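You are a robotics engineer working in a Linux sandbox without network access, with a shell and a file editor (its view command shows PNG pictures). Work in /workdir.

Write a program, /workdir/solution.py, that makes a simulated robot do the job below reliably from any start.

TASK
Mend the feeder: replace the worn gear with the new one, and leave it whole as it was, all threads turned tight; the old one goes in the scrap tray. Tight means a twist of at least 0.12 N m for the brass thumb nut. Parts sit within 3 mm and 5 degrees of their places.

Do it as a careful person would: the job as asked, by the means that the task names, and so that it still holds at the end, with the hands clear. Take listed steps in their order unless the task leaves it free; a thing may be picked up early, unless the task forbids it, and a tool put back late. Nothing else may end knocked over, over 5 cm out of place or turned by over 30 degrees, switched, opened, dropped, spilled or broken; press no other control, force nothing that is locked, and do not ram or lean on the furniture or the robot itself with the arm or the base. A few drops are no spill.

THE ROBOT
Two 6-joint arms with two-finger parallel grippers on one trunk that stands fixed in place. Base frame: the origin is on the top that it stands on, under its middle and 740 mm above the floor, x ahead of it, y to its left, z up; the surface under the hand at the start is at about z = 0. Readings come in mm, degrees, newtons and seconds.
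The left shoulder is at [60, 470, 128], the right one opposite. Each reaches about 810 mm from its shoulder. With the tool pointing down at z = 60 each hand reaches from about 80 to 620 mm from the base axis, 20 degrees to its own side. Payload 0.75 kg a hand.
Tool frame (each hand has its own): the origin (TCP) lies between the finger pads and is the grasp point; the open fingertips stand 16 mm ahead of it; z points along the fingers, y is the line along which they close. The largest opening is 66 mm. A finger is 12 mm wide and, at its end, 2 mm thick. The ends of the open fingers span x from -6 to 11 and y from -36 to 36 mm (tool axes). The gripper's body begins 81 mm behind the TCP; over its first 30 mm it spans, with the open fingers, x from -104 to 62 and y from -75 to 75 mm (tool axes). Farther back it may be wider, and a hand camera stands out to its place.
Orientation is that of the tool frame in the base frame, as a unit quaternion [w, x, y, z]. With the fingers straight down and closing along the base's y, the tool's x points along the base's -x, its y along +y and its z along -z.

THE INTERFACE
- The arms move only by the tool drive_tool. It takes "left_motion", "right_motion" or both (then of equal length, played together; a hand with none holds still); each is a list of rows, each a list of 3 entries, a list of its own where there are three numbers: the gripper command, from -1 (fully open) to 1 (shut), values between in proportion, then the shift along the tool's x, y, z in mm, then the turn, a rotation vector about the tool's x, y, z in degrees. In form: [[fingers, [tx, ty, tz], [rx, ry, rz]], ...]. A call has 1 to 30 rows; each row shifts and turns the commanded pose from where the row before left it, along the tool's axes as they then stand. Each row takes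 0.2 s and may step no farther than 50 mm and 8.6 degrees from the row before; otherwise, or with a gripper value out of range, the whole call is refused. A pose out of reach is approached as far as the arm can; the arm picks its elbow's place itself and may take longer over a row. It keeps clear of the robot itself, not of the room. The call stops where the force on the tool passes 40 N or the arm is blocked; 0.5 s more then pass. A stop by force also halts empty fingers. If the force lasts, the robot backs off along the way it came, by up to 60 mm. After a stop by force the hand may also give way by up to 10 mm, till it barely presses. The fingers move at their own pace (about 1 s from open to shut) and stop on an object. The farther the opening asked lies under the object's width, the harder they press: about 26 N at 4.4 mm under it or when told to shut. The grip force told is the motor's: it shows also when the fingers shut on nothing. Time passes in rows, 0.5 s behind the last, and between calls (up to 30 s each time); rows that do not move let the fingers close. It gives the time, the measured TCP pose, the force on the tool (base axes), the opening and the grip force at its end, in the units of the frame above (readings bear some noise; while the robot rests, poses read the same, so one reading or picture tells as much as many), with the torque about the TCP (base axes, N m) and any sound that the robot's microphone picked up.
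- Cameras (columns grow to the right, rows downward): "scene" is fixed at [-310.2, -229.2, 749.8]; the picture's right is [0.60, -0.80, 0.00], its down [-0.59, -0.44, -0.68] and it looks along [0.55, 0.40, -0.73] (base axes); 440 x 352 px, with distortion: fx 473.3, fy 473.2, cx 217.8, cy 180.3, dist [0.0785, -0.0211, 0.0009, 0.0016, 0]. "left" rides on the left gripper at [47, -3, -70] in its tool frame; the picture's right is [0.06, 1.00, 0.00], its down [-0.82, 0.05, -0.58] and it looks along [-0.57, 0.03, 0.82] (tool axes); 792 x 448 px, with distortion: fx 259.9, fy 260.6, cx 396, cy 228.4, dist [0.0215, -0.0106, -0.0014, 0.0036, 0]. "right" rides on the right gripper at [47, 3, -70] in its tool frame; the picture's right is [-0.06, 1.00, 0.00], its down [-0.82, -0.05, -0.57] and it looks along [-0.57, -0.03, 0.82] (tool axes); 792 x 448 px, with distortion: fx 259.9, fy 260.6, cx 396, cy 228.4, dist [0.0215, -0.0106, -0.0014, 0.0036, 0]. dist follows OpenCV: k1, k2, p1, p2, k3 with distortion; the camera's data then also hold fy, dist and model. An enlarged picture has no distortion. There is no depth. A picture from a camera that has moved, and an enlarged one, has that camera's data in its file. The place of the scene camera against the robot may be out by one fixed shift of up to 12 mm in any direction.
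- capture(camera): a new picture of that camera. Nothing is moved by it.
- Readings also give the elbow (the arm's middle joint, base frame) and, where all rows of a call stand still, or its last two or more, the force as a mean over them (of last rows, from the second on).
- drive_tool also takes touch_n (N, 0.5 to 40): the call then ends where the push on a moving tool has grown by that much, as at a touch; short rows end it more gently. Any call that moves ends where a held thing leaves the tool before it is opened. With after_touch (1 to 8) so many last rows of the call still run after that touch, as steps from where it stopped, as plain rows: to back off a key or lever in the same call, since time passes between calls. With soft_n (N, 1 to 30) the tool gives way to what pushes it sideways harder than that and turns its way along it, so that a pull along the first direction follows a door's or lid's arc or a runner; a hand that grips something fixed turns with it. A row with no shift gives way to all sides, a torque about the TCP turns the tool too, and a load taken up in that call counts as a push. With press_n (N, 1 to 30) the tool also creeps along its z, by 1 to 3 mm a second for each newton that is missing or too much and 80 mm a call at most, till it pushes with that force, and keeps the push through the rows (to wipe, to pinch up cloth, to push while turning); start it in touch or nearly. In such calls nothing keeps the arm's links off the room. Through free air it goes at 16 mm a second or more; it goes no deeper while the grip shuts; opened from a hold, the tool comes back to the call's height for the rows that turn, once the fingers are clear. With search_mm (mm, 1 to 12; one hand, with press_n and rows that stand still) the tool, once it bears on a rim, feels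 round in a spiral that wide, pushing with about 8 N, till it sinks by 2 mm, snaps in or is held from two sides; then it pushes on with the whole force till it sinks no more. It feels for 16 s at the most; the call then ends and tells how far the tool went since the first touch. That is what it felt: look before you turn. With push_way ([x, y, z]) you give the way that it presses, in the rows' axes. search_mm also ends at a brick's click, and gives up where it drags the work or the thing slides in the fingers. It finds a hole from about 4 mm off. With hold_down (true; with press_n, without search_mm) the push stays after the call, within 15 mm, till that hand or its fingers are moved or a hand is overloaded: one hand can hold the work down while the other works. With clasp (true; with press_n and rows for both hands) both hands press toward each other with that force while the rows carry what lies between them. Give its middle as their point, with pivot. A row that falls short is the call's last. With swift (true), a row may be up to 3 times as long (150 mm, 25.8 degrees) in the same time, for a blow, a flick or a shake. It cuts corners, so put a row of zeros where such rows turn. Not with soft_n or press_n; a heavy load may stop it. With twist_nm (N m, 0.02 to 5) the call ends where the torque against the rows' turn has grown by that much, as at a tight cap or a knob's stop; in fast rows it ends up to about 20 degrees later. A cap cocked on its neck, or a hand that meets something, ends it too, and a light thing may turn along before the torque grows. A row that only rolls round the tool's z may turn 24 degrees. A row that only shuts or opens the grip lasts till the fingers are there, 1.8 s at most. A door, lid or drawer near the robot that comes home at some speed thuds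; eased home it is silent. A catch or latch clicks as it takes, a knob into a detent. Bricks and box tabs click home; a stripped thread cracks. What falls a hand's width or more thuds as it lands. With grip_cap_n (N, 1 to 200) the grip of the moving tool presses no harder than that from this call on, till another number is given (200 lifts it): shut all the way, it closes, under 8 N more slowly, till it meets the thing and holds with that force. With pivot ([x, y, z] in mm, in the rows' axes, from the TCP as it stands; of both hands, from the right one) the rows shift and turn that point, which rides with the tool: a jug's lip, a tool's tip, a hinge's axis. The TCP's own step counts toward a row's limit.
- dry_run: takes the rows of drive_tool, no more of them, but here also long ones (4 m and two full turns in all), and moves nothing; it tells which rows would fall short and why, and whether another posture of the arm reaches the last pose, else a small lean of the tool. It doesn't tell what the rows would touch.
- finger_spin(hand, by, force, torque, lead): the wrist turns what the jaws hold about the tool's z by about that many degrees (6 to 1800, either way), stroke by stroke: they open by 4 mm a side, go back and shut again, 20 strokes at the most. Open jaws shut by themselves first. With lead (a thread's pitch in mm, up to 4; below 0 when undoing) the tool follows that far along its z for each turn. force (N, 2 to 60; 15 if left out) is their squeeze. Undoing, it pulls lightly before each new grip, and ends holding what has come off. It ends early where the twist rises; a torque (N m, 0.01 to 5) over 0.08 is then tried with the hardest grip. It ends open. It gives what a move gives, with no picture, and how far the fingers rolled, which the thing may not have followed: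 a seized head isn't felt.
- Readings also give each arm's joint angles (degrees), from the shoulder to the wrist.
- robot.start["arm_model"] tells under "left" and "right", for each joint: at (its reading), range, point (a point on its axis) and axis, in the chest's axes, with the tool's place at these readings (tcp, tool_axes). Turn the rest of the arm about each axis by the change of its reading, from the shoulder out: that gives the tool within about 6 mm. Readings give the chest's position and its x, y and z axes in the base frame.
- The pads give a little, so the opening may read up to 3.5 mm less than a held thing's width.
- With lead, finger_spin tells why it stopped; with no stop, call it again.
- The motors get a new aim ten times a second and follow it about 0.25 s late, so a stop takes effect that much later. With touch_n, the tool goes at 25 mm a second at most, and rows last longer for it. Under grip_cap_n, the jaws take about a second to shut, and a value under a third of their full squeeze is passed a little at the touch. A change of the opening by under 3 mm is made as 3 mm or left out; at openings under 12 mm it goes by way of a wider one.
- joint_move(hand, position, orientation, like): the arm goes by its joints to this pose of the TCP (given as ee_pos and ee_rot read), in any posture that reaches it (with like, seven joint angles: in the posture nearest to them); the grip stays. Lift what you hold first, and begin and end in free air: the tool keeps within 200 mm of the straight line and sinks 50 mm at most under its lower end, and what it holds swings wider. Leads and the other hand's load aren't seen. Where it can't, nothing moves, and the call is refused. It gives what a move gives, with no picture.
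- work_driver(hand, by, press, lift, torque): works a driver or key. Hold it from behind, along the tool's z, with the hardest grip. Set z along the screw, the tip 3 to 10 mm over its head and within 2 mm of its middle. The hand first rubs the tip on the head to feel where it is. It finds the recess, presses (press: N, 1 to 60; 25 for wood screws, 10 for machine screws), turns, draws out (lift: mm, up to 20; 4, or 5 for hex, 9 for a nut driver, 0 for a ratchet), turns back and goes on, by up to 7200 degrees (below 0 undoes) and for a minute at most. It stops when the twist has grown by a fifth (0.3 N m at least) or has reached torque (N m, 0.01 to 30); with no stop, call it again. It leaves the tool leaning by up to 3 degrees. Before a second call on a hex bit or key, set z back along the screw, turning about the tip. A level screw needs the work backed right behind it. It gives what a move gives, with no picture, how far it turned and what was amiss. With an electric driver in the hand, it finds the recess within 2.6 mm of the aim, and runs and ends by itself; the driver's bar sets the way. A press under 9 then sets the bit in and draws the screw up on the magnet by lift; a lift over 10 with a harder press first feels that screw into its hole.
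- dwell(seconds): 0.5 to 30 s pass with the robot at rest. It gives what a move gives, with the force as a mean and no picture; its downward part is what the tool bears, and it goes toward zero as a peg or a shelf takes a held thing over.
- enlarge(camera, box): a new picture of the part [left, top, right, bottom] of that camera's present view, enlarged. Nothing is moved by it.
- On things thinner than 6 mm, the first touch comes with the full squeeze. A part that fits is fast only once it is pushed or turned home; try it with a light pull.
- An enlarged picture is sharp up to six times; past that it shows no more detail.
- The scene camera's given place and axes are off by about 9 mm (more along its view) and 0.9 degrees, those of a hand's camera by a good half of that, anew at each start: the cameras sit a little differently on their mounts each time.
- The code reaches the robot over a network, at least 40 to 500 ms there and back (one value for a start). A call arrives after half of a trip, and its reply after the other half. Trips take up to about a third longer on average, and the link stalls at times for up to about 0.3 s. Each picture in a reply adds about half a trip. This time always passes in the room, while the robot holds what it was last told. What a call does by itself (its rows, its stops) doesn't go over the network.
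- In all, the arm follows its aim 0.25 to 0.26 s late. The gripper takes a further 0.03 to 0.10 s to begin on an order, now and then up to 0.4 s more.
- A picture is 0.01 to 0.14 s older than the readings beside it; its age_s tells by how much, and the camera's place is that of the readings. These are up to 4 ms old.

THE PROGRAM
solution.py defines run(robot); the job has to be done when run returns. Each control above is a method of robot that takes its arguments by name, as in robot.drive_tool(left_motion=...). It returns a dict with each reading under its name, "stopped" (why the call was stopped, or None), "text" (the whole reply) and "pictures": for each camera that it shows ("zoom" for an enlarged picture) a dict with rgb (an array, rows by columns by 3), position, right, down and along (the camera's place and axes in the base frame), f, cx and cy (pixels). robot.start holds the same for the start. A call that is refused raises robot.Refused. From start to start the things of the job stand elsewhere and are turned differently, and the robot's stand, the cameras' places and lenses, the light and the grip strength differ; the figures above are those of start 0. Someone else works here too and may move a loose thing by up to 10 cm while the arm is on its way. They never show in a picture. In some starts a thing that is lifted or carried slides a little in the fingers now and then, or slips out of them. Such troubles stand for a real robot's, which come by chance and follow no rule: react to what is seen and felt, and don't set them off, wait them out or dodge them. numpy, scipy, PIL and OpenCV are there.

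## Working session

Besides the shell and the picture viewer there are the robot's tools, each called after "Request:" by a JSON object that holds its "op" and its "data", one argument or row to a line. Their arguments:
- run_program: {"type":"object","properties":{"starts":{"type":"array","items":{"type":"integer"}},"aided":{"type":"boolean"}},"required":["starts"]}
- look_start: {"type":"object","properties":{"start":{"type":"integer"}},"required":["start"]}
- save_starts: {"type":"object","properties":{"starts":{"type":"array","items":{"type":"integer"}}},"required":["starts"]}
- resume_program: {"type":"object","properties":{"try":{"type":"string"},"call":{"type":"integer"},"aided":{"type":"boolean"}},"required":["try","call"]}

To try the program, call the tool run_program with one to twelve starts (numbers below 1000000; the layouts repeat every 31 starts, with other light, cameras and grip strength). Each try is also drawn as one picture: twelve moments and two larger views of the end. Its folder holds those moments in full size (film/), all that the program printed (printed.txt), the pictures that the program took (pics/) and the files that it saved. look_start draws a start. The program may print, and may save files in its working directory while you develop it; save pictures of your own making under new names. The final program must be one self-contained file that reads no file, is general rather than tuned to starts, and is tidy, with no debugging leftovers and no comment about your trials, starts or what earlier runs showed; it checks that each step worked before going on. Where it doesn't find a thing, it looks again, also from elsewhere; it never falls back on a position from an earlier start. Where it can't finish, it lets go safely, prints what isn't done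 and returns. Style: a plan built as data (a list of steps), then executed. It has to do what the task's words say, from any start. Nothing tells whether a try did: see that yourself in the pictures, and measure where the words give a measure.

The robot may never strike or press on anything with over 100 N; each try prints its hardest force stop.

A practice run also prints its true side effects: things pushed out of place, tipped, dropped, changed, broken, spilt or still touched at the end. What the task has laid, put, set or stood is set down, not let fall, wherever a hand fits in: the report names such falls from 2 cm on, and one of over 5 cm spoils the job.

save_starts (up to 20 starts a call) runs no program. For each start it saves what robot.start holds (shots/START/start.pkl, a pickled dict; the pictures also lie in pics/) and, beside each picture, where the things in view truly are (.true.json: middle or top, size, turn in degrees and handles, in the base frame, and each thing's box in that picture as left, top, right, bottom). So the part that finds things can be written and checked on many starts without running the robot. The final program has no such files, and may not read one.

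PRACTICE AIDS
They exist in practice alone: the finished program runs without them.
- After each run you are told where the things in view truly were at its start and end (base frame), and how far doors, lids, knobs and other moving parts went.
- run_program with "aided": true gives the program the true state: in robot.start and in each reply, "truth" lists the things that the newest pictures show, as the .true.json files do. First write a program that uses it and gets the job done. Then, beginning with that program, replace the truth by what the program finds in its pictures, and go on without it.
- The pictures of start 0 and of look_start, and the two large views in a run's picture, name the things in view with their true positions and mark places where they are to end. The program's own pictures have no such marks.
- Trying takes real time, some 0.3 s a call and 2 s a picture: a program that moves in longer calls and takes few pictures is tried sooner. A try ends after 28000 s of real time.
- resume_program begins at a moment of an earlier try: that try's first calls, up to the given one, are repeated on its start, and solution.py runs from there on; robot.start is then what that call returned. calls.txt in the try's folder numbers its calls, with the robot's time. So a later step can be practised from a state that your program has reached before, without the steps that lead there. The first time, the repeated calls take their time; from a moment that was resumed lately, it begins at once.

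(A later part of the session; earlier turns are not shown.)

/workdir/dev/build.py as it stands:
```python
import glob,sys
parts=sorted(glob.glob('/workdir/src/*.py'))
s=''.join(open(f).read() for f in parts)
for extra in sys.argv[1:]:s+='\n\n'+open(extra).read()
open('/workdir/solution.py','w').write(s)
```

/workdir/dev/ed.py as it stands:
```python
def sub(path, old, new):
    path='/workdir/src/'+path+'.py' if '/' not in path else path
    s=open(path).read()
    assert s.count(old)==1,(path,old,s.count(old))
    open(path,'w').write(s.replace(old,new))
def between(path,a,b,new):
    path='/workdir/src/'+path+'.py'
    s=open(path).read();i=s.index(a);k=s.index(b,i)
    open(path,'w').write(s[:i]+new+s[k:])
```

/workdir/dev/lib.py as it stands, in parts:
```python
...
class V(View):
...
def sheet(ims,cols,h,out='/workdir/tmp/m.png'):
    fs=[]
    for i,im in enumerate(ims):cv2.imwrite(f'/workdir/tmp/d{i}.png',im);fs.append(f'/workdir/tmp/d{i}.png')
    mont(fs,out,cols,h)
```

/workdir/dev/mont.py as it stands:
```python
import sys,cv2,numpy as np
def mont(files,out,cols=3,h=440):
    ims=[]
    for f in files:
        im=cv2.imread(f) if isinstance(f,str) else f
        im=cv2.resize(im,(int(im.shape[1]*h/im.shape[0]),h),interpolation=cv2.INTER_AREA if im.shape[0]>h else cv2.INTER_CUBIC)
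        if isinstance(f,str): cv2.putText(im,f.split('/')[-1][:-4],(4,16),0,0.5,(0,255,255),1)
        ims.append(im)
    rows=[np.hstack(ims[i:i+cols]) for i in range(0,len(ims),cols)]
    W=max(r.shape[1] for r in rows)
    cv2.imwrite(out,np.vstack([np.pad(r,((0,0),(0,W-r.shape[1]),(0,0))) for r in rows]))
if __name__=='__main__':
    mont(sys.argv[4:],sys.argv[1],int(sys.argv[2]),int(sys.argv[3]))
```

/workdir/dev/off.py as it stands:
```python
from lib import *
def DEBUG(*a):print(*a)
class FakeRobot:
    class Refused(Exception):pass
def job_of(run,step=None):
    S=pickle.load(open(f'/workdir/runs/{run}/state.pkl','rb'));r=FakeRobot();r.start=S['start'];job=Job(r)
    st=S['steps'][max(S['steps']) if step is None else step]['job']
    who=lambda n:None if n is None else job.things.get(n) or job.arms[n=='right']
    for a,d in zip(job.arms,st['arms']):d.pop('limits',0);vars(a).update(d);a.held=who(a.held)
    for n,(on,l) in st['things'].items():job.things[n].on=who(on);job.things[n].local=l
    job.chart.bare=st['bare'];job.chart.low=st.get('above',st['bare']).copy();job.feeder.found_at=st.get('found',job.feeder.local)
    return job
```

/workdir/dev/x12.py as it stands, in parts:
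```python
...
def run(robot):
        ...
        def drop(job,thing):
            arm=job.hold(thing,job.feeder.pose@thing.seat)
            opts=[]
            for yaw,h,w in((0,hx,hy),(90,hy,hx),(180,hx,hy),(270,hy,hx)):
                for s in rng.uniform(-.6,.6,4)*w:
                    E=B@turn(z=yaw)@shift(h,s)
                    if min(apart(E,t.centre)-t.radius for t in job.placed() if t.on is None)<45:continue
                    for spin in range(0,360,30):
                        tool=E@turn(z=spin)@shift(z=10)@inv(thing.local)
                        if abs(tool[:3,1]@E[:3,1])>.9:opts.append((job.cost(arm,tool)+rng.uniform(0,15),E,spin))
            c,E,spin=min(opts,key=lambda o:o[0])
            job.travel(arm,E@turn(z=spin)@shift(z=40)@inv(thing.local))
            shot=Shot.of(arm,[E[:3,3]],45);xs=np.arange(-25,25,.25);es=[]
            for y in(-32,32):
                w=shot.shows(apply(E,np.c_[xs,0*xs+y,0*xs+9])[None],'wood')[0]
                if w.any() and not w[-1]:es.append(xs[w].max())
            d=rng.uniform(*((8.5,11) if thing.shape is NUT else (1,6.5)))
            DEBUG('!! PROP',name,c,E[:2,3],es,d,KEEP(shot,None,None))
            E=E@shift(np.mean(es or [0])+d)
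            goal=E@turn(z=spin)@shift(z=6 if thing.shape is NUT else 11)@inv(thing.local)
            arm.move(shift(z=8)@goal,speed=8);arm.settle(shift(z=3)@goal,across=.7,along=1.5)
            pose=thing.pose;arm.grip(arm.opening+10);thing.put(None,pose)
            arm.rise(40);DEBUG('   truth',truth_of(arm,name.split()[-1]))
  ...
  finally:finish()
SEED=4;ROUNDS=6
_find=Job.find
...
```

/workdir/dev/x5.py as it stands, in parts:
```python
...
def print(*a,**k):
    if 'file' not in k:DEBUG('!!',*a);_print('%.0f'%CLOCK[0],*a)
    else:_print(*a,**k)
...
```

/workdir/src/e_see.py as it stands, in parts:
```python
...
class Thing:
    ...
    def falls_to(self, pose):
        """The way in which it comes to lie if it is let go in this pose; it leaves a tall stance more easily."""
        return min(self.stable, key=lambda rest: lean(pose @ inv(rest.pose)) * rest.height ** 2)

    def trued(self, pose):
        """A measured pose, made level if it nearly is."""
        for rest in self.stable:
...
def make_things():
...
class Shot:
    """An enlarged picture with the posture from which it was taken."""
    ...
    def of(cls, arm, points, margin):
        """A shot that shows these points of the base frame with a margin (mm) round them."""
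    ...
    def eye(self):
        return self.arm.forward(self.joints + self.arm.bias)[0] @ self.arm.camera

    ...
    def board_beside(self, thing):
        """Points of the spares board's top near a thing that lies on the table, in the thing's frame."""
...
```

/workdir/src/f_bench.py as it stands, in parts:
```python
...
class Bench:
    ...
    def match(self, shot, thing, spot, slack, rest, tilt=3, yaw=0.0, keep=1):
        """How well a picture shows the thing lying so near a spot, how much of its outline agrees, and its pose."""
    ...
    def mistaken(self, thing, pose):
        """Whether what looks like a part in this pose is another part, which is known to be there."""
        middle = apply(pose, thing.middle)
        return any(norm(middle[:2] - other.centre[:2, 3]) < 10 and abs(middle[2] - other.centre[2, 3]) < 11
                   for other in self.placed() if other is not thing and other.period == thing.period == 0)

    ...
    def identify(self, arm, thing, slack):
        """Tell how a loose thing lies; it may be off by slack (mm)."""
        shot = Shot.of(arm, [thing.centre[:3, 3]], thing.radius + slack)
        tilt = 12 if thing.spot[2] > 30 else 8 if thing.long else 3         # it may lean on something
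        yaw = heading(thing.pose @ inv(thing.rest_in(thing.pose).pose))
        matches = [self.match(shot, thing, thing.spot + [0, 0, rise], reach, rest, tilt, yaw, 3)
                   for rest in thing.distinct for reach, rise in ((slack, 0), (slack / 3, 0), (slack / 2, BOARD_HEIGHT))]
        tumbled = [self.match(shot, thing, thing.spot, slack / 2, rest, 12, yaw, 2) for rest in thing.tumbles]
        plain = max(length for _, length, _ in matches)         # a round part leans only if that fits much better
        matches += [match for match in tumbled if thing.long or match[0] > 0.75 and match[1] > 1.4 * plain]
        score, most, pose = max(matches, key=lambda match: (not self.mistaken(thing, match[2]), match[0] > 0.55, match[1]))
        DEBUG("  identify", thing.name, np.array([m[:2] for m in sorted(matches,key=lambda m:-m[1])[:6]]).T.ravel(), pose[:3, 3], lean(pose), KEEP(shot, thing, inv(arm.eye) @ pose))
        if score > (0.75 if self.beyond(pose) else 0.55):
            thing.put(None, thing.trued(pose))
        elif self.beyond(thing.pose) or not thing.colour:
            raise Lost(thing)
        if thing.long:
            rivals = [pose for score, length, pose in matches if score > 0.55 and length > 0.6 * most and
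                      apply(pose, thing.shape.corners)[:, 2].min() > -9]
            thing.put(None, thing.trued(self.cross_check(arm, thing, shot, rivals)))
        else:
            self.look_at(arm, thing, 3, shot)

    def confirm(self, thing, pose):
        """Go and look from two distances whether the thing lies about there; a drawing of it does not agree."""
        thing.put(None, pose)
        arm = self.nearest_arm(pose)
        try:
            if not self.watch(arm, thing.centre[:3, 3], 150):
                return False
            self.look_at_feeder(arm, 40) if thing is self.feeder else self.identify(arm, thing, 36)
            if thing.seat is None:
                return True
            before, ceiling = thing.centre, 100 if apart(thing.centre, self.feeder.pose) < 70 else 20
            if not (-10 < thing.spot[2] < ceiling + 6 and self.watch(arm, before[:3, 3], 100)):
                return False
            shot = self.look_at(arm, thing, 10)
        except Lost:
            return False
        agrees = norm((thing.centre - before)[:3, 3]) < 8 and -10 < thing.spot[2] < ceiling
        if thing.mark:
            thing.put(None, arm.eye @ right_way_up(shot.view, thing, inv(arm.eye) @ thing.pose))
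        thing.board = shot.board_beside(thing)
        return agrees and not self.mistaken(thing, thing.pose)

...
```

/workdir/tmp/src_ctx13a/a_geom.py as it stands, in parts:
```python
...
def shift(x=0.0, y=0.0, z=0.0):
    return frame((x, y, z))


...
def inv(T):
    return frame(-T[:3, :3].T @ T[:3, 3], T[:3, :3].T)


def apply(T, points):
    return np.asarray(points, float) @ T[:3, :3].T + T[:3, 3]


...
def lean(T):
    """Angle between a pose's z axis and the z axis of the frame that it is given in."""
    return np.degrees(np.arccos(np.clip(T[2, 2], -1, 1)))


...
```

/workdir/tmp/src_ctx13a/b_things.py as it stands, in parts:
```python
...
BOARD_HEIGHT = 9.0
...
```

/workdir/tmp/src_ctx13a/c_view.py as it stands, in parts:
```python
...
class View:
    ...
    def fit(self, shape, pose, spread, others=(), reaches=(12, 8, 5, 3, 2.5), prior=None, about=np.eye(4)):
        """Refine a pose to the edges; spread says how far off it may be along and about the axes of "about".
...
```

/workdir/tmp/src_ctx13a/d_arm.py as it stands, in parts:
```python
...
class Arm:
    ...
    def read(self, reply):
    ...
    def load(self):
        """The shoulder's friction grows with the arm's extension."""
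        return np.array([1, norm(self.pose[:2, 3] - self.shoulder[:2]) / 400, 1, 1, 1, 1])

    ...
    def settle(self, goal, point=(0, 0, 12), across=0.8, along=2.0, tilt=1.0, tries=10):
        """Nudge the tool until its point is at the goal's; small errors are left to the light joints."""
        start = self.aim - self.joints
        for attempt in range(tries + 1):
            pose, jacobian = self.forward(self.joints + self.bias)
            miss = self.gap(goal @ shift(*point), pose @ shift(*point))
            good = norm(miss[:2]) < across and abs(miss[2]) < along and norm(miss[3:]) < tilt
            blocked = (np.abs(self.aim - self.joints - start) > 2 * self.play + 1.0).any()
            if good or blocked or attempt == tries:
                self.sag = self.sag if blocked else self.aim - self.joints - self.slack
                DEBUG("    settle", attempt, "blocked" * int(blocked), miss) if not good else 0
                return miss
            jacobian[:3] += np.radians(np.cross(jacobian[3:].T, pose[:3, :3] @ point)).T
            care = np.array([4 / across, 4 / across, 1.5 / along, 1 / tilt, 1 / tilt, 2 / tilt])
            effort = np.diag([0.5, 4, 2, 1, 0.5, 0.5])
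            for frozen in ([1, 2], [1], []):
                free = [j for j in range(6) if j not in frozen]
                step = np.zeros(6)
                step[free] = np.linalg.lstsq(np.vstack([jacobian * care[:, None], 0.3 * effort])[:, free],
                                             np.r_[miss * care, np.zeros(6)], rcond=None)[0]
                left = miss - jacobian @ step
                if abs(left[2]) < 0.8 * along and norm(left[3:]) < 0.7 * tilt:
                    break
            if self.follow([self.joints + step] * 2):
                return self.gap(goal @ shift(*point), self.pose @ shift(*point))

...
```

View /workdir/tmp/m.png

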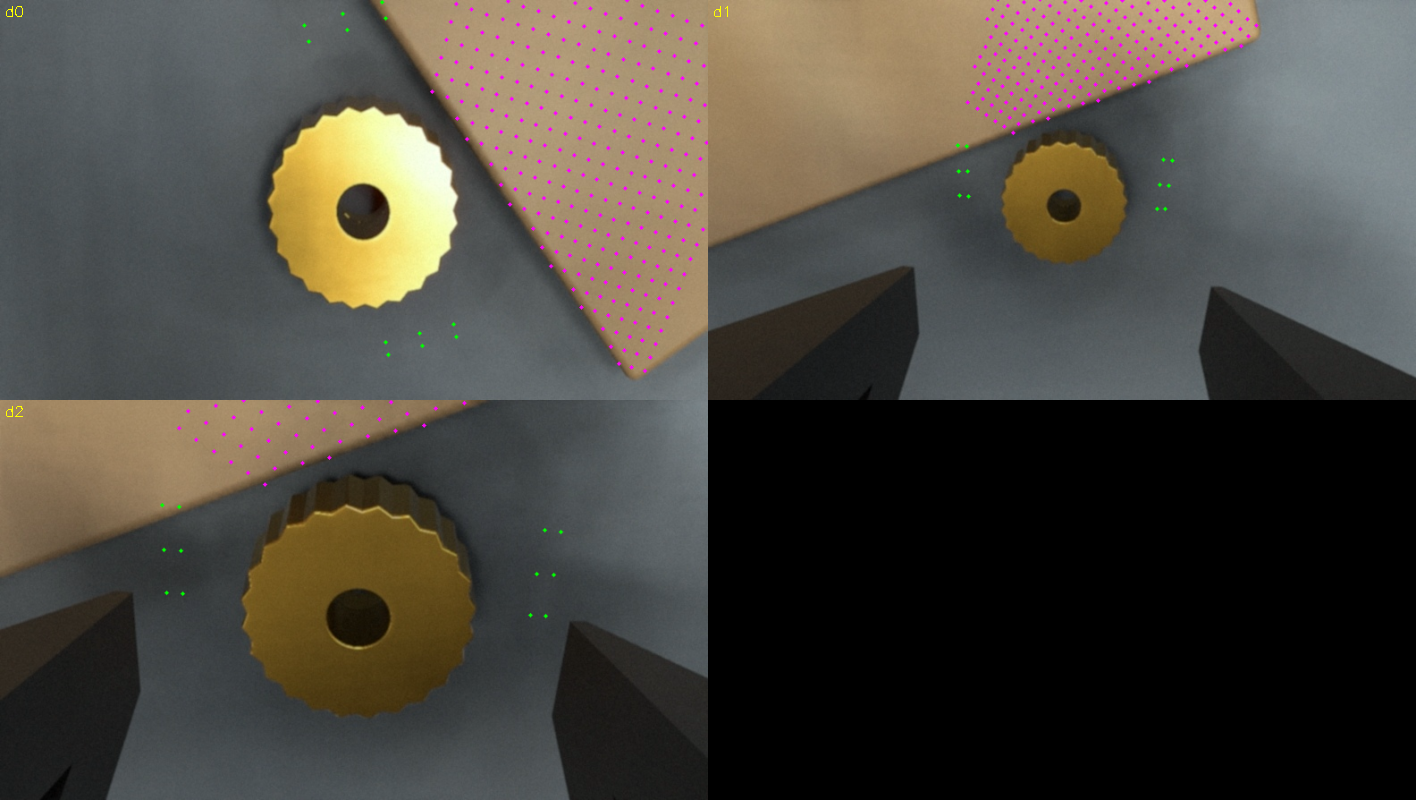

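```bash
cd /workdir; grep -n "def push" -A4 src/d_arm.py; grep -n "self.push" src/d_arm.py | head; python3 - <<'E'
import glob,re,numpy as np
v=[]
for f in glob.glob('runs/04[1-6]*/trace.txt'):
    for l in open(f):
        m=re.search(r' n2 .* p\[.*?, .*?, (.*?)\].* F\[.*?, .*?, (.*?)\]',l)
        if m:v.append(float(m.group(2)))
v=np.array(v);print(len(v),np.percentile(v,[50,90,99,99.9,100]),(v>20).sum())
E
grep -h " take " runs/04[1-6]*/debug.txt | awk '{print $NF}' | sort -g | tail -5
```

```text
102:        self.push = reply[self.side + "_force"][2]
222:            free = min(self.push, 6.0) if free is None else free
223:            DEBUG("    lower", self.pose[:3, 3], self.push)
224:            if (short > 0 and self.push > max(free, 2.0) + force) or self.push > free + 3 * force or short > 14:
7805 [-0.4     3.2     6.1    11.7196 30.3   ] 5
5.10
5.30
5.70
6.70
21.20
```

```bash
cd /workdir; PYTHONPATH=dev python3 - <<'E'
from ed import *
sub('d_arm','''            blocked = (np.abs(self.aim - self.joints - start) > 2 * self.play + 1.0).any()
''','''            blocked = self.push > 20 or (np.abs(self.aim - self.joints - start) > 2 * self.play + 1.0).any()
''')
sub('f_bench','''        thing.board = shot.board_beside(thing)
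''','''        thing.board = Shot.of(arm, [thing.spot], thing.radius + 25).board_beside(thing)
''')
sub('f_bench','''        score, most, pose = max(matches, key=lambda match: (not self.mistaken(thing, match[2]), match[0] > 0.55, match[1]))
''','''        score, most, pose = max(matches, key=lambda fit: (not self.mistaken(thing, fit[2]), fit[0] > 0.55, fit[1]))
''')
sub('f_bench','''        matches = [self.match(shot, thing, thing.spot + [0, 0, rise], reach, rest, tilt, yaw, 3)
                   for rest in thing.distinct for reach, rise in ((slack, 0), (slack / 3, 0), (slack / 2, BOARD_HEIGHT))]
''','''        matches = [self.match(shot, thing, thing.spot + [0, 0, rise], slack / part, rest, tilt, yaw, 3)
                   for rest in thing.distinct for part, rise in ((1, 0), (3, 0), (2, BOARD_HEIGHT))]
''')
E
sed -i 's/SEED=4;ROUNDS=6/SEED=5;ROUNDS=6/' dev/x12.py
python3 - <<'E'
s=open('/workdir/dev/x12.py').read()
s=s.replace("E=E@shift(np.mean(es or [0])+d)","E=E@shift(np.mean(es or [0])+d)@inv(E)@shift(*OFF)@E if not es else E@shift(np.mean(es)+d)").replace("SEED=5;","OFF=(5,1);SEED=5;")
s=s.replace("E=E@shift(np.mean(es or [0])+d)@inv(E)@shift(*OFF)@E if not es else E@shift(np.mean(es)+d)","E=shift(*OFF)@E@shift(d)")
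open('/workdir/dev/x12.py','w').write(s)
E
grep -n "OFF" dev/x12.py; python3 dev/build.py dev/xh.py dev/x12.py
```

```text
31:            E=shift(*OFF)@E@shift(d)
49:OFF=(5,1);SEED=5;ROUNDS=6
```

Request:
{"op": "resume_program", "data": {
  "try": "044_start74",
  "call": 301,
  "aided": true
}}

```text
start 74: the program ran to its end; ended at 2129 s after 842 calls; force stops 0; side effects: none; picture: runs/064_start74/film.png
truly, at the start (base frame, mm): filament feeder middle [209.0, 31.0, 46.0], turned -63.0 degrees; new gear middle [138.0, 230.0, 16.0], turned 102.0 degrees; idler lever middle [208.0, 14.0, 68.0], turned -63.0 degrees; feeder cover middle [209.0, 31.0, 89.0], turned -63.0 degrees; brass thumb nut middle [193.0, 62.0, 93.0], turned -63.0 degrees; brass thumb nut middle [225.0, 0.0, 93.0], turned -63.0 degrees; worn gear middle [209.0, 31.0, 65.0], turned -63.0 degrees; scrap tray top [167.0, -121.0, 4.0], turned -71.0 degrees; feeder leaflet middle [396.0, 133.0, 133.0], turned -89.0 degrees; spares board middle [154.0, 252.0, 8.0], turned -126.0 degrees; scrap tray middle [167.0, -121.0, 11.0], turned -71.0 degrees
truly, at the end (base frame, mm): filament feeder middle [208.0, 32.0, 46.0], turned -64.0 degrees; new gear middle [62.0, 86.0, 7.0], turned 47.0 degrees; idler lever middle [49.0, 152.0, 10.0], turned 0.0 degrees; feeder cover middle [216.0, 374.0, 9.0], turned -60.0 degrees; brass thumb nut middle [111.0, 135.0, 7.0], turned 60.0 degrees; brass thumb nut middle [207.0, 167.0, 7.0], turned 91.0 degrees; worn gear middle [167.0, -124.0, 11.0], turned -11.0 degrees; scrap tray top [167.0, -121.0, 4.0], turned -71.0 degrees; spares board middle [154.0, 252.0, 8.0], turned -126.0 degrees; feeder leaflet middle [396.0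, 133.0, 133.0], turned -89.0 degrees; scrap tray middle [167.0, -121.0, 11.0], turned -71.0 degrees
resume /workdir/runs/044_start74/state.pkl 9 0.0
Trouble: the new gear was dropped.
round 0 ok cpu 16 s 127
Trouble: the new gear was dropped.
Trouble: the new gear is not to be seen.
round 1 ok cpu 81 s 593
Trouble: the new gear was dropped.
round 2 ok cpu 23 s 150
Trouble: the new gear was dropped.
round 3 ok cpu 22 s 133
Trouble: the new gear was dropped.
round 4 ok cpu 28 s 146
Trouble: the new gear was dropped.
Trouble: the new gear is not to be seen.
round 5 ok cpu 50 s 311
```

```bash
cd /workdir; grep -v "lower\|route\|sighting\|TEXT\|  overview\|  room\|in hand\|opening" runs/064_start74/debug.txt | cut -c1-200 | sed -n 1,135p
```

```text
515 board {'name': 'spares board', 'centre': [154.0, 252.0, 8.0], 'size': [150.0, 130.0, 15.0], 'yaw': -126.0, 'tilt': 0, 'foot_top_z': [0.0, 15.0]}
518 == step 9 fit ('new gear',) call 2
518   grip cost 0.58 slant 0.00 rest 0 to False room 14.87
528   new gear 25 0.96 [ 0.16 -1.44 -1.46  0.04 -0.05 -0.1 ] at [145.03 229.86  10.02] #0
530   new gear 6 0.81 [ 0.41  0.69 -0.23  0.31  0.44  0.13] at [145.43 230.55   9.79] #1
536   take new gear [ 0.03 -0.04  0.16 -0.49 -0.19  0.02] -6.40
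544 !! PROP new gear 9.15 [ 81.96 263.43] [np.float64(-2.25), np.float64(-2.25)] 3.17 #3
554    truth [([65.0, 274.0, 8.0], 55.0, 90), ([167.0, -124.0, 11.0], -11.0, 0)]
593   identify new gear [  0.77   0.     0.39   0.32   0.31   0.3   70.88  -1.95 -30.46 -34.86 -41.42 -45.42] [ 189.55 -136.13   10.5 ] 89.85 #10
602   identify new gear [  0.78   0.78   0.77   0.38   0.38   0.29  73.56  73.56  64.63 -28.98 -28.98 -55.55] [ 74.74 270.94   8.6 ] 90.37 #11
602   new gear 3 0.80 [ 0.03 -0.23 -0.01  0.26 -0.03  0.01] at [ 74.77 270.87   8.33] #12
606   new gear 10 0.79 [-0.4   2.   -1.24  0.44  0.35  0.05] at [ 76.   270.5   10.33] #13
606   mark 4.87
606    found [ 70.23 274.45  10.24] lean 90.70 from feeder [-257.3    16.59   10.24]
606   grip cost 148.49 slant 0.00 rest 90 to 42.00 room 11.38
616   new gear 25 0.89 [-0.17 -2.38  0.25 -0.17 -0.81  0.02] at [ 75.92 270.77   7.94] #14
619   new gear 6 0.58 [ 0.07 -0.31 -0.41  0.87  0.24  0.01] at [ 76.21 270.47   7.64] #15
623   take new gear [ 0.25 -0.14  1.16 -0.19 -0.11 -0.01] 2.90
628   place new gear 87.83 (array([-24., 288.]), np.float64(-149.99999999999997))
643   down new gear [-23.69 288.25  -1.28] 42.43
656   identify new gear [  1.     1.     1.     0.34   0.33   0.33 131.98 131.98 131.98 -36.05 -44.76 -44.76] [-21.06 281.89  -0.13] 0.20 #17
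656   new gear 3 1.00 [-0.   -0.   -0.04 -0.15  0.03  0.21] at [-21.06 281.89  -0.17] #18
660   new gear 10 0.88 [ 0.67 -0.61  0.47 -0.23  0.    0.63] at [-20.32 281.38   0.3 ] #19
660   mark 8.90
660   grip cost 49.62 slant 0.00 rest 0 to False room 12.45
668   new gear 25 0.99 [ 0.33 -0.01 -0.59  0.37 -0.52  0.48] at [-19.99 281.41  -0.29] #20
672   new gear 6 0.79 [ 0.66 -0.33  0.38  0.08  0.49  0.8 ] at [-19.29 281.17   0.1 ] #21
677   take new gear [ 0.53  0.09  0.18 -0.35  0.16  0.08] -1.10
683 == step 9 fit ('new gear',) call 97
687 !! PROP new gear 3.90 [ 97.08 284.25] [np.float64(-2.0), np.float64(-2.5)] 3.17 #23
697    truth [([80.0, 294.0, 8.0], 55.0, 90), ([167.0, -124.0, 11.0], -11.0, 0)]
735   identify new gear [  0.54   0.14   0.37   0.3    0.12   0.22  23.47 -23.14 -35.09 -37.02 -40.54 -51.62] [ 189.15 -136.76   12.13] 90.51 #30
756   identify new gear [  0.79   0.78   0.78   0.43   0.43   0.29  76.74  75.69  75.69 -17.87 -17.87 -55.58] [ 90.29 290.67   8.12] 90.26 #31
756   new gear 3 0.79 [ 0.1  -0.52 -0.05  0.06 -0.1   0.01] at [ 90.3  290.54   7.57] #32
761   new gear 10 0.73 [-0.03  2.25 -1.65  0.36  0.03  0.04] at [ 91.67 289.63   9.82] #33
761   mark 5.05
761    found [ 85.91 293.6    9.77] lean 90.41 from feeder [-265.55   39.93    9.77]
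761   grip cost 172.56 slant 0.00 rest 90 to 50.00 room 11.33
769   new gear 25 0.87 [-0.6  -1.09  0.12 -0.13  0.18 -0.01] at [ 91.92 290.19   8.73] #34
771   new gear 6 0.71 [-0.68 -0.93 -1.11 -0.49 -0.07 -0.04] at [ 93.23 290.11   7.81] #35
777   take new gear [ 0.05  0.05  0.27 -0.6  -0.18  0.31] -1.60
781   place new gear 47.52 (array([12., 72.]), np.float64(-30.00000000000003))
790   place new gear 51.99 (array([-12.,  84.]), np.float64(-30.00000000000003))
801     settle 2 blocked [ 1.2   1.39 -1.31  0.99  0.29  0.17]
806   down new gear [-12.31  82.    -2.06] 49.33
829   identify new gear [  0.91   0.91   0.88   0.37   0.37   0.28 126.25 126.25 116.5  -36.02 -37.08 -64.77] [-17.88  80.94   5.04] 89.84 #38
829   new gear 3 0.91 [-0.05  0.06 -0.06 -0.07 -0.08  0.03] at [-17.87  80.98   5.12] #39
838   new gear 10 0.70 [ 0.49  0.15  1.18  0.63 -2.19  0.03] at [-18.07  79.72   5.27] #40
838   mark 6.81
838   grip cost 276.28 slant 32.00 rest 90 to 84.00 room 9.49
852   new gear 25 0.83 [ 3.34  1.46 -2.77  0.03  1.45 -0.02] at [-13.76  80.17   6.75] #41
855   new gear 6 0.54 [ 0.29 -1.57  0.09 -0.3   0.04 -0.  ] at [-13.56  79.95   5.18] #42
861     settle 2 blocked [-2.46  3.46 -0.11  0.28  0.26 -0.21]
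861   take new gear [-2.46  3.46 -0.11  0.28  0.26 -0.21] 11.60
866   place new gear 53.22 (array([ 24., 240.]), np.float64(180.0))
885   down new gear [ 25.02 241.26  -3.3 ] 83.99
894   identify new gear [  0.81   0.8    0.8    0.35   0.35   0.35  83.43  81.24  81.24 -40.32 -40.52 -40.52] [ 23.75 235.9    7.22] 90.32 #44
894   new gear 3 0.81 [ 0.04 -0.64 -0.08  0.03 -0.08 -0.02] at [ 23.72 235.77   6.55] #45
898   new gear 10 0.77 [-0.71  1.68  0.13 -0.16  0.47 -0.04] at [ 24.43 235.89   8.23] #46
898   mark 4.27
898   grip cost 150.46 slant 0.00 rest 90 to 50.00 room 11.48
904   new gear 25 0.84 [-0.17 -1.13 -1.01  0.05 -0.78  0.01] at [ 24.59 234.89   7.09] #47
906   new gear 6 0.71 [-0.85 -0.11 -0.82 -0.27  0.83  0.  ] at [ 25.42 234.05   6.98] #48
912   take new gear [ 0.27 -0.59  1.08 -0.43  0.28  0.06] -3.60
917   place new gear 49.09 (array([12., 72.]), np.float64(-30.00000000000003))
938   down new gear [10.71 73.05 -1.92] 50.00
955   identify new gear [  0.86   0.86   0.84   0.34   0.34   0.3  109.93 109.93 103.51 -47.51 -47.51 -59.12] [ 4.79 72.9   6.41] 88.80 #50
955   new gear 3 0.88 [-0.49 -1.2   0.36 -0.25 -0.19  0.03] at [ 4.13 72.68  5.36] #51
960   new gear 10 0.79 [ 1.14  1.33 -0.94 -0.24 -0.01  0.01] at [ 5.59 72.93  6.68] #52
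960   mark 4.61
960   grip cost 255.72 slant 32.00 rest 90 to 84.00 room 9.61
976   new gear 25 0.82 [ 3.3   1.29 -0.82 -0.26  0.42  0.02] at [ 8.87 72.    7.97] #53
981   new gear 6 0.71 [ 0.31  1.46 -0.91  0.05  0.23  0.01] at [ 9.6  72.65  9.42] #54
987   take new gear [-0.21 -0.21  0.02 -0.22  0.02  0.01] -4.40
992   place new gear 58.02 (array([ 24., 240.]), np.float64(180.0))
1011   down new gear [ 23.65 240.81   0.52] 84.03
1020   identify new gear [  0.84   0.82   0.82   0.4    0.31   0.31  89.74  85.46  85.46 -26.9  -51.73 -51.73] [ 22.63 236.23   7.61] 90.55 #56
1020   new gear 3 0.82 [ 0.04 -1.04 -0.14  0.07 -0.03 -0.03] at [ 22.61 236.01   6.5 ] #57
1025   new gear 10 0.75 [-0.75  1.77  0.22 -0.05  0.14 -0.04] at [ 23.36 236.23   8.27] #58
1025   mark 4.33
1025   grip cost 150.44 slant 0.00 rest 90 to 50.00 room 11.46
1030   new gear 25 0.86 [-0.41 -1.45 -0.86  0.1   0.01  0.01] at [ 23.77 235.36   6.82] #59
1034   new gear 6 0.74 [-0.92 -0.4  -0.59 -0.5   0.54  0.  ] at [ 24.68 234.77   6.42] #60
1041   take new gear [ 0.71  0.3   0.17 -0.53 -0.12  0.03] -0.20
1045   place new gear 51.97 (array([-12.,  84.]), np.float64(-30.00000000000003))
1065   down new gear [-11.56  87.4   -2.11] 49.90
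1082   identify new gear [  0.88   0.88   0.82   0.43   0.38   0.38 116.28 116.28  98.79 -20.73 -32.4  -32.4 ] [-17.77  88.52   6.  ] 88.83 #62
1082   new gear 3 0.91 [-0.14 -1.46  0.47 -0.18 -0.19 -0.03] at [-18.25  88.08   4.69] #63
1089   new gear 10 0.71 [ 1.57  1.19  0.18 -0.06 -1.63 -0.02] at [-17.02  87.08   5.88] #64
1089   mark 6.56
1089   grip cost 253.47 slant 32.00 rest 90 to 84.00 room 9.58
1102   new gear 25 0.78 [ 3.47  1.78 -1.08 -0.15  1.64  0.04] at [-13.54  86.03   7.66] #65
1106   new gear 6 0.71 [-0.37  1.58 -1.23  0.01  0.78 -0.  ] at [-13.19  87.28   9.23] #66
1108     settle 1 blocked [-1.15  1.67 -1.17 -0.26 -0.42 -0.25]
1116   take new gear [ 0.28 -0.15 -0.42  0.24  0.2   0.19] -4.50
1120   place new gear 58.02 (array([ 24., 240.]), np.float64(180.0))
1140   down new gear [ 23.57 241.4   -0.14] 83.97
1149   identify new gear [  0.86   0.86   0.84   0.32   0.29   0.29  96.78  96.78  90.96 -48.47 -58.29 -58.29] [ 22.47 233.99   7.85] 90.90 #68
1149   new gear 3 0.86 [ 0.09 -0.74 -0.08  0.34 -0.06  0.01] at [ 22.37 233.79   7.  ] #69
1154   new gear 10 0.75 [-0.57  1.59  0.7  -0.16  0.14 -0.03] at [ 22.94 234.49   8.59] #70
1154   mark 4.22
1154   grip cost 150.50 slant 0.00 rest 90 to 50.00 room 11.44
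1160   new gear 25 0.87 [-0.48 -1.3  -0.37  0.06 -0.7  -0.03] at [ 23.42 234.12   7.29] #71
1163   new gear 6 0.03 [-6.24  3.39 -4.48  0.01 -1.97  0.01] at [ 29.59 229.57  10.7 ] #72
1204   identify new gear [  0.72   0.12   0.37   0.27   0.27   0.23  54.37 -25.19 -33.46 -38.66 -45.91 -47.3 ] [ 189.55 -136.56   12.62] 89.49 #79
1215   identify new gear [  0.85   0.75   0.75   0.39   0.39   0.37  82.46  67.05  67.05 -26.2  -26.2  -31.27] [ -9.05 160.18   8.14] 90.73 #80
1215   new gear 3 0.78 [-0.05 -0.62  0.01  0.26  0.01  0.03] at [ -9.02 160.09   7.43] #81
1220   new gear 10 0.76 [-0.75  0.32 -0.6   0.17  0.15  0.07] at [ -8.36 159.38   7.75] #82
1220   mark 4.23
1220    found [ -7.34 166.3    7.7 ] lean 90.43 from feeder [-204.98 -105.78    7.67]
1220   grip cost 157.35 slant 16.00 rest 90 to 34.00 room 10.06
1227   new gear 25 0.91 [-1.49 -1.36 -1.43 -0.69  0.72  0.03] at [ -7.1  157.74   6.4 ] #83
1230   new gear 6 0.78 [-0.02  0.31  0.07 -0.34 -0.08 -0.05] at [ -7.06 157.8    6.71] #84
1234   take new gear [ 0.11  0.42  0.99 -0.4   0.45  0.73] 0.60
1238   place new gear 58.95 (array([  0., 228.]), np.float64(-149.99999999999997))
1254   down new gear [ -1.97 231.12  -1.94] 32.44
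1262   identify new gear [  1.     1.     1.     0.39   0.39   0.33 134.17 134.17 133.19 -29.52 -29.52 -46.62] [ -0.22 226.79   0.22] 0.44 #86
1262   new gear 3 1.00 [ 0.01 -0.01 -0.07 -0.23  0.23  0.14] at [ -0.21 226.78   0.14] #87
1267   new gear 10 0.98 [ 0.33 -0.09  0.41 -0.14 -0.21  1.18] at [  0.13 226.73   0.55] #88
1267   mark 7.91
1267   grip cost 3.95 slant 0.00 rest 0 to False room 12.45
1274   new gear 25 0.97 [ 0.85 -0.4  -0.7   0.16 -0.55  0.65] at [  1.02 226.41  -0.15] #89
1279   new gear 6 0.76 [ 0.36 -0.28 -0.23  0.25  0.56  0.76] at [  1.41 226.16  -0.37] #90
1286   take new gear [ 0.23  0.76 -0.01  0.08  0.03 -0.13] -2.80
1291 == step 9 fit ('new gear',) call 412
1300 !! PROP new gear 11.12 [ 96.64 283.64] [np.float64(-4.25), np.float64(-4.5)] 6.48 #92
1309    truth [([89.0, 290.0, 10.0], -172.0, 38), ([167.0, -124.0, 11.0], -11.0, 0)]
1354   identify new gear [  0.82   0.     0.39   0.28   0.23   0.25  73.31  -0.   -28.48 -39.08 -41.5  -59.42] [ 190.09 -135.81    7.52] 89.64 #99
1363   identify new gear [  0.88   0.87   0.82   0.49   0.49   0.47 119.32 113.5  100.12  -2.25  -2.25  -6.6 ] [ 90.76 293.3   12.6 ] 137.99 #100
1363   new gear 3 0.88 [-0.03  0.02 -0.05 -0.14  0.12 -0.31] at [ 90.75 293.3   12.66] #101
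1368   new gear 10 0.82 [-1.68  0.86 -0.61  0.21  0.07 -0.02] at [ 91.27 292.4   14.35] #102
1368   mark 0.22
1368    found [ 95.04 289.63   9.13] lean 41.81 from feeder [-257.43   45.68    9.13]
1368   grip cost 116.51 slant 25.36 rest 0 to 0.00 room 9.14
1378   new gear 25 0.62 [-2.96  1.29  0.37  0.56  0.76  0.97] at [ 99.43 289.98   3.23] #103
```

```bash
cd /workdir/dev; python3 - <<'E'
from lib import *
for t in make_things()[2:7]:
    print(t.name,[(r.angle,round(r.height,1)) for r in t.stable[::len(t.stable)//len({r.angle for r in t.stable})]])
    seen=set()
    for r in t.rests:
        for g,rel in r.grips:
            T=rel@inv(g);a=t.falls_to(T).angle
            b=min(t.stable,key=lambda rest:lean(T@inv(rest.pose))*rest.height**2*(1.2 if rest.angle==0 else 1)).angle
            seen.add((r.angle,round(lean(T)),a,b))
    print('  ',[s for s in sorted(seen) if s[2]==0 or s[2]!=s[3]])
E
grep -v "lower\|route\|sighting\|TEXT\|  overview\|  room\|in hand\|opening" ../runs/064_start74/debug.txt | cut -c1-200 | sed -n '136,$p' | grep "PROP\|truth\|found\|grip cost\|down\|!!\|take\| 6 0\.[0-5]\|25 0\.[0-6]"
```

```text
new gear [(0, np.float64(7.0)), (90, np.float64(8.0)), (180, np.float64(7.0))]
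   [(0, 0, 0, 0), (90, 10, 0, 0), (90, 18, 0, 0), (90, 26, 0, 0), (90, 34, 0, 0), (90, 42, 0, 0), (90, 50, 0, 90)]
worn gear [(0, np.float64(7.0)), (90, np.float64(8.0))]
   [(0, 0, 0, 0), (90, 10, 0, 0), (90, 18, 0, 0), (90, 26, 0, 0), (90, 34, 0, 0), (90, 42, 0, 0), (90, 50, 0, 90)]
lever [(0, np.float64(11.4)), (57, np.float64(10.5)), (180, np.float64(8.9)), (90, np.float64(7.9))]
   [(0, 0, 0, 0), (57, 0, 0, 0), (57, 2, 0, 0), (57, 8, 0, 0), (57, 10, 0, 0), (90, 0, 0, 0), (90, 4, 0, 0), (90, 6, 0, 0), (90, 12, 0, 0), (90, 14, 0, 0), (90, 16, 0, 0), (90, 18, 0, 0), (90, 24, 0, 0), (90, 26, 0, 0), (90, 28, 0, 0), (90, 28, 0, 90), (90, 30, 0, 0), (90, 34, 0, 0), (90, 36, 0, 90), (90, 40, 0, 90)]
cover [(0, np.float64(4.7)), (124, np.float64(13.1)), (180, np.float64(11.8))]
   [(0, 0, 0, 0), (40, 0, 0, 0), (40, 4, 0, 0), (40, 14, 0, 0), (40, 20, 0, 0), (40, 28, 0, 0), (90, 2, 0, 0), (90, 8, 0, 0), (90, 14, 0, 0), (90, 16, 0, 0), (90, 24, 0, 0), (90, 26, 0, 0), (90, 36, 0, 0), (90, 46, 0, 0), (90, 48, 0, 0), (90, 60, 0, 0), (90, 68, 0, 0), (124, 38, 0, 0), (124, 42, 0, 0), (124, 48, 0, 0)]
first nut [(0, np.float64(7.1)), (43, np.float64(10.2)), (90, np.float64(12.0)), (180, np.float64(6.9))]
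   [(0, 0, 0, 0), (43, 0, 0, 0), (43, 4, 0, 0), (43, 10, 0, 0), (43, 18, 0, 0), (43, 27, 0, 0), (90, 10, 0, 0), (90, 18, 0, 0), (90, 24, 0, 0)]
1389   take new gear [-0.36 -0.52  1.02 -0.63  0.26 -0.26] -0.70
1413   down new gear [72.8  81.92 -0.27] 0.33
1435   grip cost 25.31 slant 0.00 rest 0 to False room 12.44
1455   take new gear [ 0.89 -0.03  0.55  0.06 -0.13 -0.02] 3.70
1465 !! PROP new gear 2.47 [ 85.73 268.62] [np.float64(-1.75), np.float64(-2.0)] 1.12 #112
1475    truth [([71.0, 279.0, 8.0], 53.0, 90), ([167.0, -124.0, 11.0], -11.0, 0)]
1529    found [ 76.7  280.47   9.41] lean 90.20 from feeder [-259.09   25.25    9.41]
1529   grip cost 148.61 slant 0.00 rest 90 to 42.00 room 9.79
1545   new gear 6 0.56 [-0.45 -0.03 -0.4  -0.75  0.1  -0.  ] at [ 83.01 275.38   8.56] #124
1549   take new gear [ 0.24  0.11  1.   -0.09 -0.1  -0.02] 1.80
1568   down new gear [-25.93 289.21  -0.93] 41.16
1587   grip cost 51.98 slant 0.00 rest 0 to False room 12.44
1604   take new gear [ 0.11 -0.35  1.45 -0.37  0.41  0.24] 2.30
1619 !! PROP new gear 6.72 [ 85.29 268.01] [np.float64(-5.0), np.float64(-5.25)] 6.33 #132
1631    truth [([72.0, 277.0, 8.0], -127.0, 90), ([167.0, -124.0, 11.0], -11.0, 0)]
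1696    found [ 77.77 277.14  10.03] lean 90.73 from feeder [-255.69   24.44   10.02]
1696   grip cost 148.73 slant 0.00 rest 90 to 42.00 room 8.00
1712   new gear 6 0.58 [-0.06  0.14  0.22  0.85 -0.29  0.01] at [ 83.47 273.95   7.54] #144
1718   take new gear [-0.32 -0.15  0.89 -0.43 -0.02  0.07] -2.70
1738   down new gear [-24.42 288.36  -1.23] 41.06
1755   grip cost 47.45 slant 0.00 rest 0 to False room 12.45
1773   take new gear [-0.52 -0.17  0.28 -0.55  0.26 -0.19] -7.60
1783 !! PROP new gear 4.20 [ 79.85 260.53] [np.float64(-1.5), np.float64(-2.25)] 2.84 #152
1793    truth [([65.0, 272.0, 8.0], 53.0, 90), ([167.0, -124.0, 11.0], -11.0, 0)]
1850    found [ 70.31 273.27   9.84] lean 90.51 from feeder [-256.24   16.05    9.83]
1850   grip cost 148.57 slant 0.00 rest 90 to 42.00 room 10.70
1864   new gear 6 0.59 [-0.3   0.05 -0.52 -0.37  0.98 -0.01] at [ 76.71 268.5    8.03] #164
1871   take new gear [-0.41 -0.79  0.47 -0.68  0.07  0.16] -6.70
1890   down new gear [-38.87 301.85  -1.07] 40.84
1908   grip cost 111.42 slant 32.00 rest 0 to 0.00 room 10.65
1928   take new gear [-0.08 -0.41  0.69 -0.66 -0.22 -0.02] -2.70
1948   down new gear [34.46 72.02  1.84] 0.22
2010    found [15.15 72.68  5.6 ] lean 0.17 from feeder [-113.25 -135.05    5.57]
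2010   grip cost 114.60 slant 32.00 rest 0 to 0.00 room 10.62
2035   take new gear [-0.1  -0.87  0.58 -0.23  0.24  0.09] -5.50
2061   down new gear [264.22 214.94   1.3 ] 0.32
2078   grip cost 33.20 slant 0.00 rest 0 to False room 12.51
2100   take new gear [-0.07 -0.49 -0.37  0.02 -0.23 -0.  ] -1.20
2117   down new gear [69.46 85.83 -0.93] 0.94
```

```bash
cd /workdir; PYTHONPATH=dev python3 - <<'E'
from ed import *
sub('e_see','''        """The way in which it comes to lie if it is let go in this pose; it leaves a tall stance more easily."""
        return min(self.stable, key=lambda rest: lean(pose @ inv(rest.pose)) * rest.height ** 2)
''','''        """The way in which it comes to lie if it is let go in this pose; it leaves a tall stance more easily.

        Near the balance it is not trusted to come upright."""
        return min(self.stable, key=lambda rest: (lean(pose @ inv(rest.pose)) + 2 * (not rest.angle)) * rest.height ** 2)
''')
E
cd dev; python3 - <<'E'
from lib import *
for t in make_things()[2:7]:
    seen=set()
    for r in t.rests:
        for g,rel in r.grips:
            T=rel@inv(g);b=t.falls_to(T).angle
            a=min(t.stable,key=lambda rest:lean(T@inv(rest.pose))*rest.height**2).angle
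            seen.add((r.angle,round(lean(T)),a,b))
    print(t.name,[s for s in sorted(seen) if s[2]!=s[3]])
E
cd ..; sed -n '/^19[4-9][0-9]\|^20[0-1][0-9]/p' runs/064_start74/debug.txt | grep -v "lower\|sighting\|overview" | cut -c1-220
```

```text
new gear [(90, 50, 0, 90)]
worn gear [(90, 50, 0, 90)]
lever [(90, 28, 0, 90)]
cover []
first nut []
1940   room 12.79 #171
1940     route 22.70 5 [40.71 80.15 58.13]
1948   down new gear [34.46 72.02  1.84] 0.22
1962   identify new gear [ 0.  0.  0.  0.  0.  0. -0. -0. -0. -0. -0. -0.] [21.54 71.42  7.84] 0.00 #172
2005   identify new gear [  0.92   0.91   0.91   0.49   0.49   0.46 131.88 131.17 131.17  -4.3   -4.3  -11.8 ] [13.68 72.78 -1.65] 0.55 #179
2005   new gear 3 0.94 [-0.17  0.35 -0.72  0.12  0.1   0.02] at [13.66 72.39 -2.37] #180
2010   new gear 10 0.84 [-1.17 -0.97  0.97  0.03 -0.02  0.46] at [15.15 72.66 -1.4 ] #181
2010   mark 2.41
2010    found [15.15 72.68  5.6 ] lean 0.17 from feeder [-113.25 -135.05    5.57]
2010   grip cost 114.60 slant 32.00 rest 0 to 0.00 room 10.62
```

```bash
cd /workdir; PYTHONPATH=dev python3 - <<'E'
from ed import *
sub('e_see','''        return min(self.stable, key=lambda rest: (lean(pose @ inv(rest.pose)) + 2 * (not rest.angle)) * rest.height ** 2)
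''','''        tilts = {rest: lean(pose @ inv(rest.pose)) + 2 * (rest.angle == 0) for rest in self.stable}
        return min(tilts, key=lambda rest: tilts[rest] * rest.height ** 2)
''')
E
cd dev; python3 - <<'E'
from off import *
L=load('064_start74')
e=L[172];eye=e['pose']@e['cam'];print(e['h'],e['pose'][:3,3],eye[:3,3],e['w'],{n:apply(eye@T,[0,0,7]).round(0).tolist() for n,T in e['things'].items()})
sheet([V(L[i]).rgb[:,:,::-1] for i in (171,172,179)],3,330)
E
awk '{split($2,a,"t"); if (a[2]>1938 && a[2]<1965) print}' ../runs/064_start74/trace.txt | cut -c1-230
```

```text
left [ 98.45 176.32 177.94] [ 97.22 230.83 243.97] 30.7 {'feeder': [189.0, 46.0, 7.0], 'scrap tray': [154.0, -107.0, 6.0], 'new gear': [22.0, 71.0, 15.0], 'worn gear': [154.0, -110.0, 13.0], 'lever': [60.0, 181.0, 6.0], 'cover': [224.0, 375.0, 6.0], 'first nut': [215.0, 168.0, 7.0], 'second nut': [119.0, 136.0, 7.0]}
747 t1939.6 l n23 g1.00 [76.8, -165.3, -25.8, 5.6, -34.7, -86.3] p[49.3, 84.7, 114.8] q[91.4, 7.7, 102.3, 0.3, 68.8, 156.1] F[0.9, -0.7, 3.5] T[0.24, -0.08, -0.07] w14.8/28 
749 t1943.5 l n13 g1.00 [-45.1, 21.6, 55.5, -6.4, 31.2, 5.8] p[17.5, 88.4, 50.9] q[84.6, 4.1, 128.9, 47.9, 31.9, 104.3] F[0.4, -1.8, 3.2] T[0.16, 0.08, -0.15] w14.8/28 
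750 t1944.9 l n3 g1.00 [-17.5, -13.4, 18.9, 2.5, -0.9, -1.4] p[27.8, 84.6, 23.6] q[84.1, 8.3, 129.7, 51.8, 27.2, 100.4] F[0.2, -1.0, 4.0] T[0.15, 0.12, -0.19] w14.8/28 
751 t1946.1 l n2 g1.00 [-2.7, -5.4, -2.3, 1.4, 0.3, 0.4] p[33.3, 85.5, 20.8] q[83.6, 8.3, 130.5, 52.9, 25.7, 98.4] F[1.1, -4.7, 1.8] T[0.14, 0.1, -0.19] w14.8/28 
752 t1947.0 l n1 g1.00 [-5.3, 1.3, 6.6, -0.5, -0.7, 0.1] p[33.6, 86.0, 18.8] q[83.6, 8.5, 130.8, 54.1, 25.3, 97.0] F[0.5, 5.7, 9.0] T[-0.1, -0.09, 0.01] w14.8/28 
753 t1948.0 l n1 g1.00 [-1.8, 0.6, 2.1, -0.0, -0.0, 0.3] p[33.4, 84.8, 18.7] q[83.6, 8.7, 130.8, 55.2, 25.1, 95.8] F[1.7, 3.9, 15.5] T[0.07, 0.15, -0.21] w14.8/27 
754 t1949.2 l n2 g1.00 [22.5, 7.0, -12.1, -2.3, 4.5, -1.5] p[21.2, 83.8, 25.5] q[83.6, 8.4, 130.8, 60.7, 28.0, 92.9] F[-0.8, -3.2, -5.7] T[-0.06, -0.24, 0.1] w14.8/28 
755 t1951.2 l n1 g0.07 [0.0, 0.0, 0.0, 0.0, 0.0, 0.0] p[21.1, 83.5, 25.9] q[83.6, 8.4, 130.8, 60.9, 28.0, 92.5] F[-0.2, -2.2, 0.5] T[-0.05, -0.14, 0.01] w30.7/0 
756 t1953.0 l n5 g0.07 [-5.1, 0.1, -22.9, 0.4, -0.4, -0.3] p[30.7, 93.5, 45.7] q[81.6, 3.8, 131.8, 55.7, 30.7, 96.9] F[0.0, -8.8, -5.6] T[-0.15, -0.11, 0.17] w30.7/0 
757 t1960.1 l n30 g0.07 [49.6, 26.9, -119.9, 15.7, -33.0, 150.0] p[92.4, 175.9, 174.4] q[87.8, -12.8, 114.5, -6.2, 75.6, 4.3] F[1.0, -8.2, 3.1] T[0.21, -0.09, 0.02] w30.7/0 
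758 t1961.7 l n4 g0.07 [8.1, 1.6, 0.1, -0.0, 0.1, 14.8] p[94.4, 183.5, 175.0] q[87.3, -14.4, 115.9, -6.2, 75.5, -11.1] F[0.6, -8.0, 2.5] T[0.0, -0.06, -0.01] w30.7/0 
760 t1963.6 l n1 g0.07 [0.0, 0.0, 0.0, 0.0, 0.0, 0.0] p[94.4, 183.8, 174.9] q[87.3, -14.4, 116.0, -6.2, 75.5, -11.1] F[0.1, -7.0, 1.7] T[-0.02, -0.03, -0.03] w30.7/0 
761 t1964.5 r n1 g-1.00 [0.0, 0.0, 0.0, 0.0, 0.0, 0.0] p[207.5, -419.5, 297.1] q[25.9, -36.4, 108.7, -5.7, 107.9, 26.1] F[0.1, 0.2, 0.4] T[-0.02, -0.01, -0.03] w65.9/0 
```

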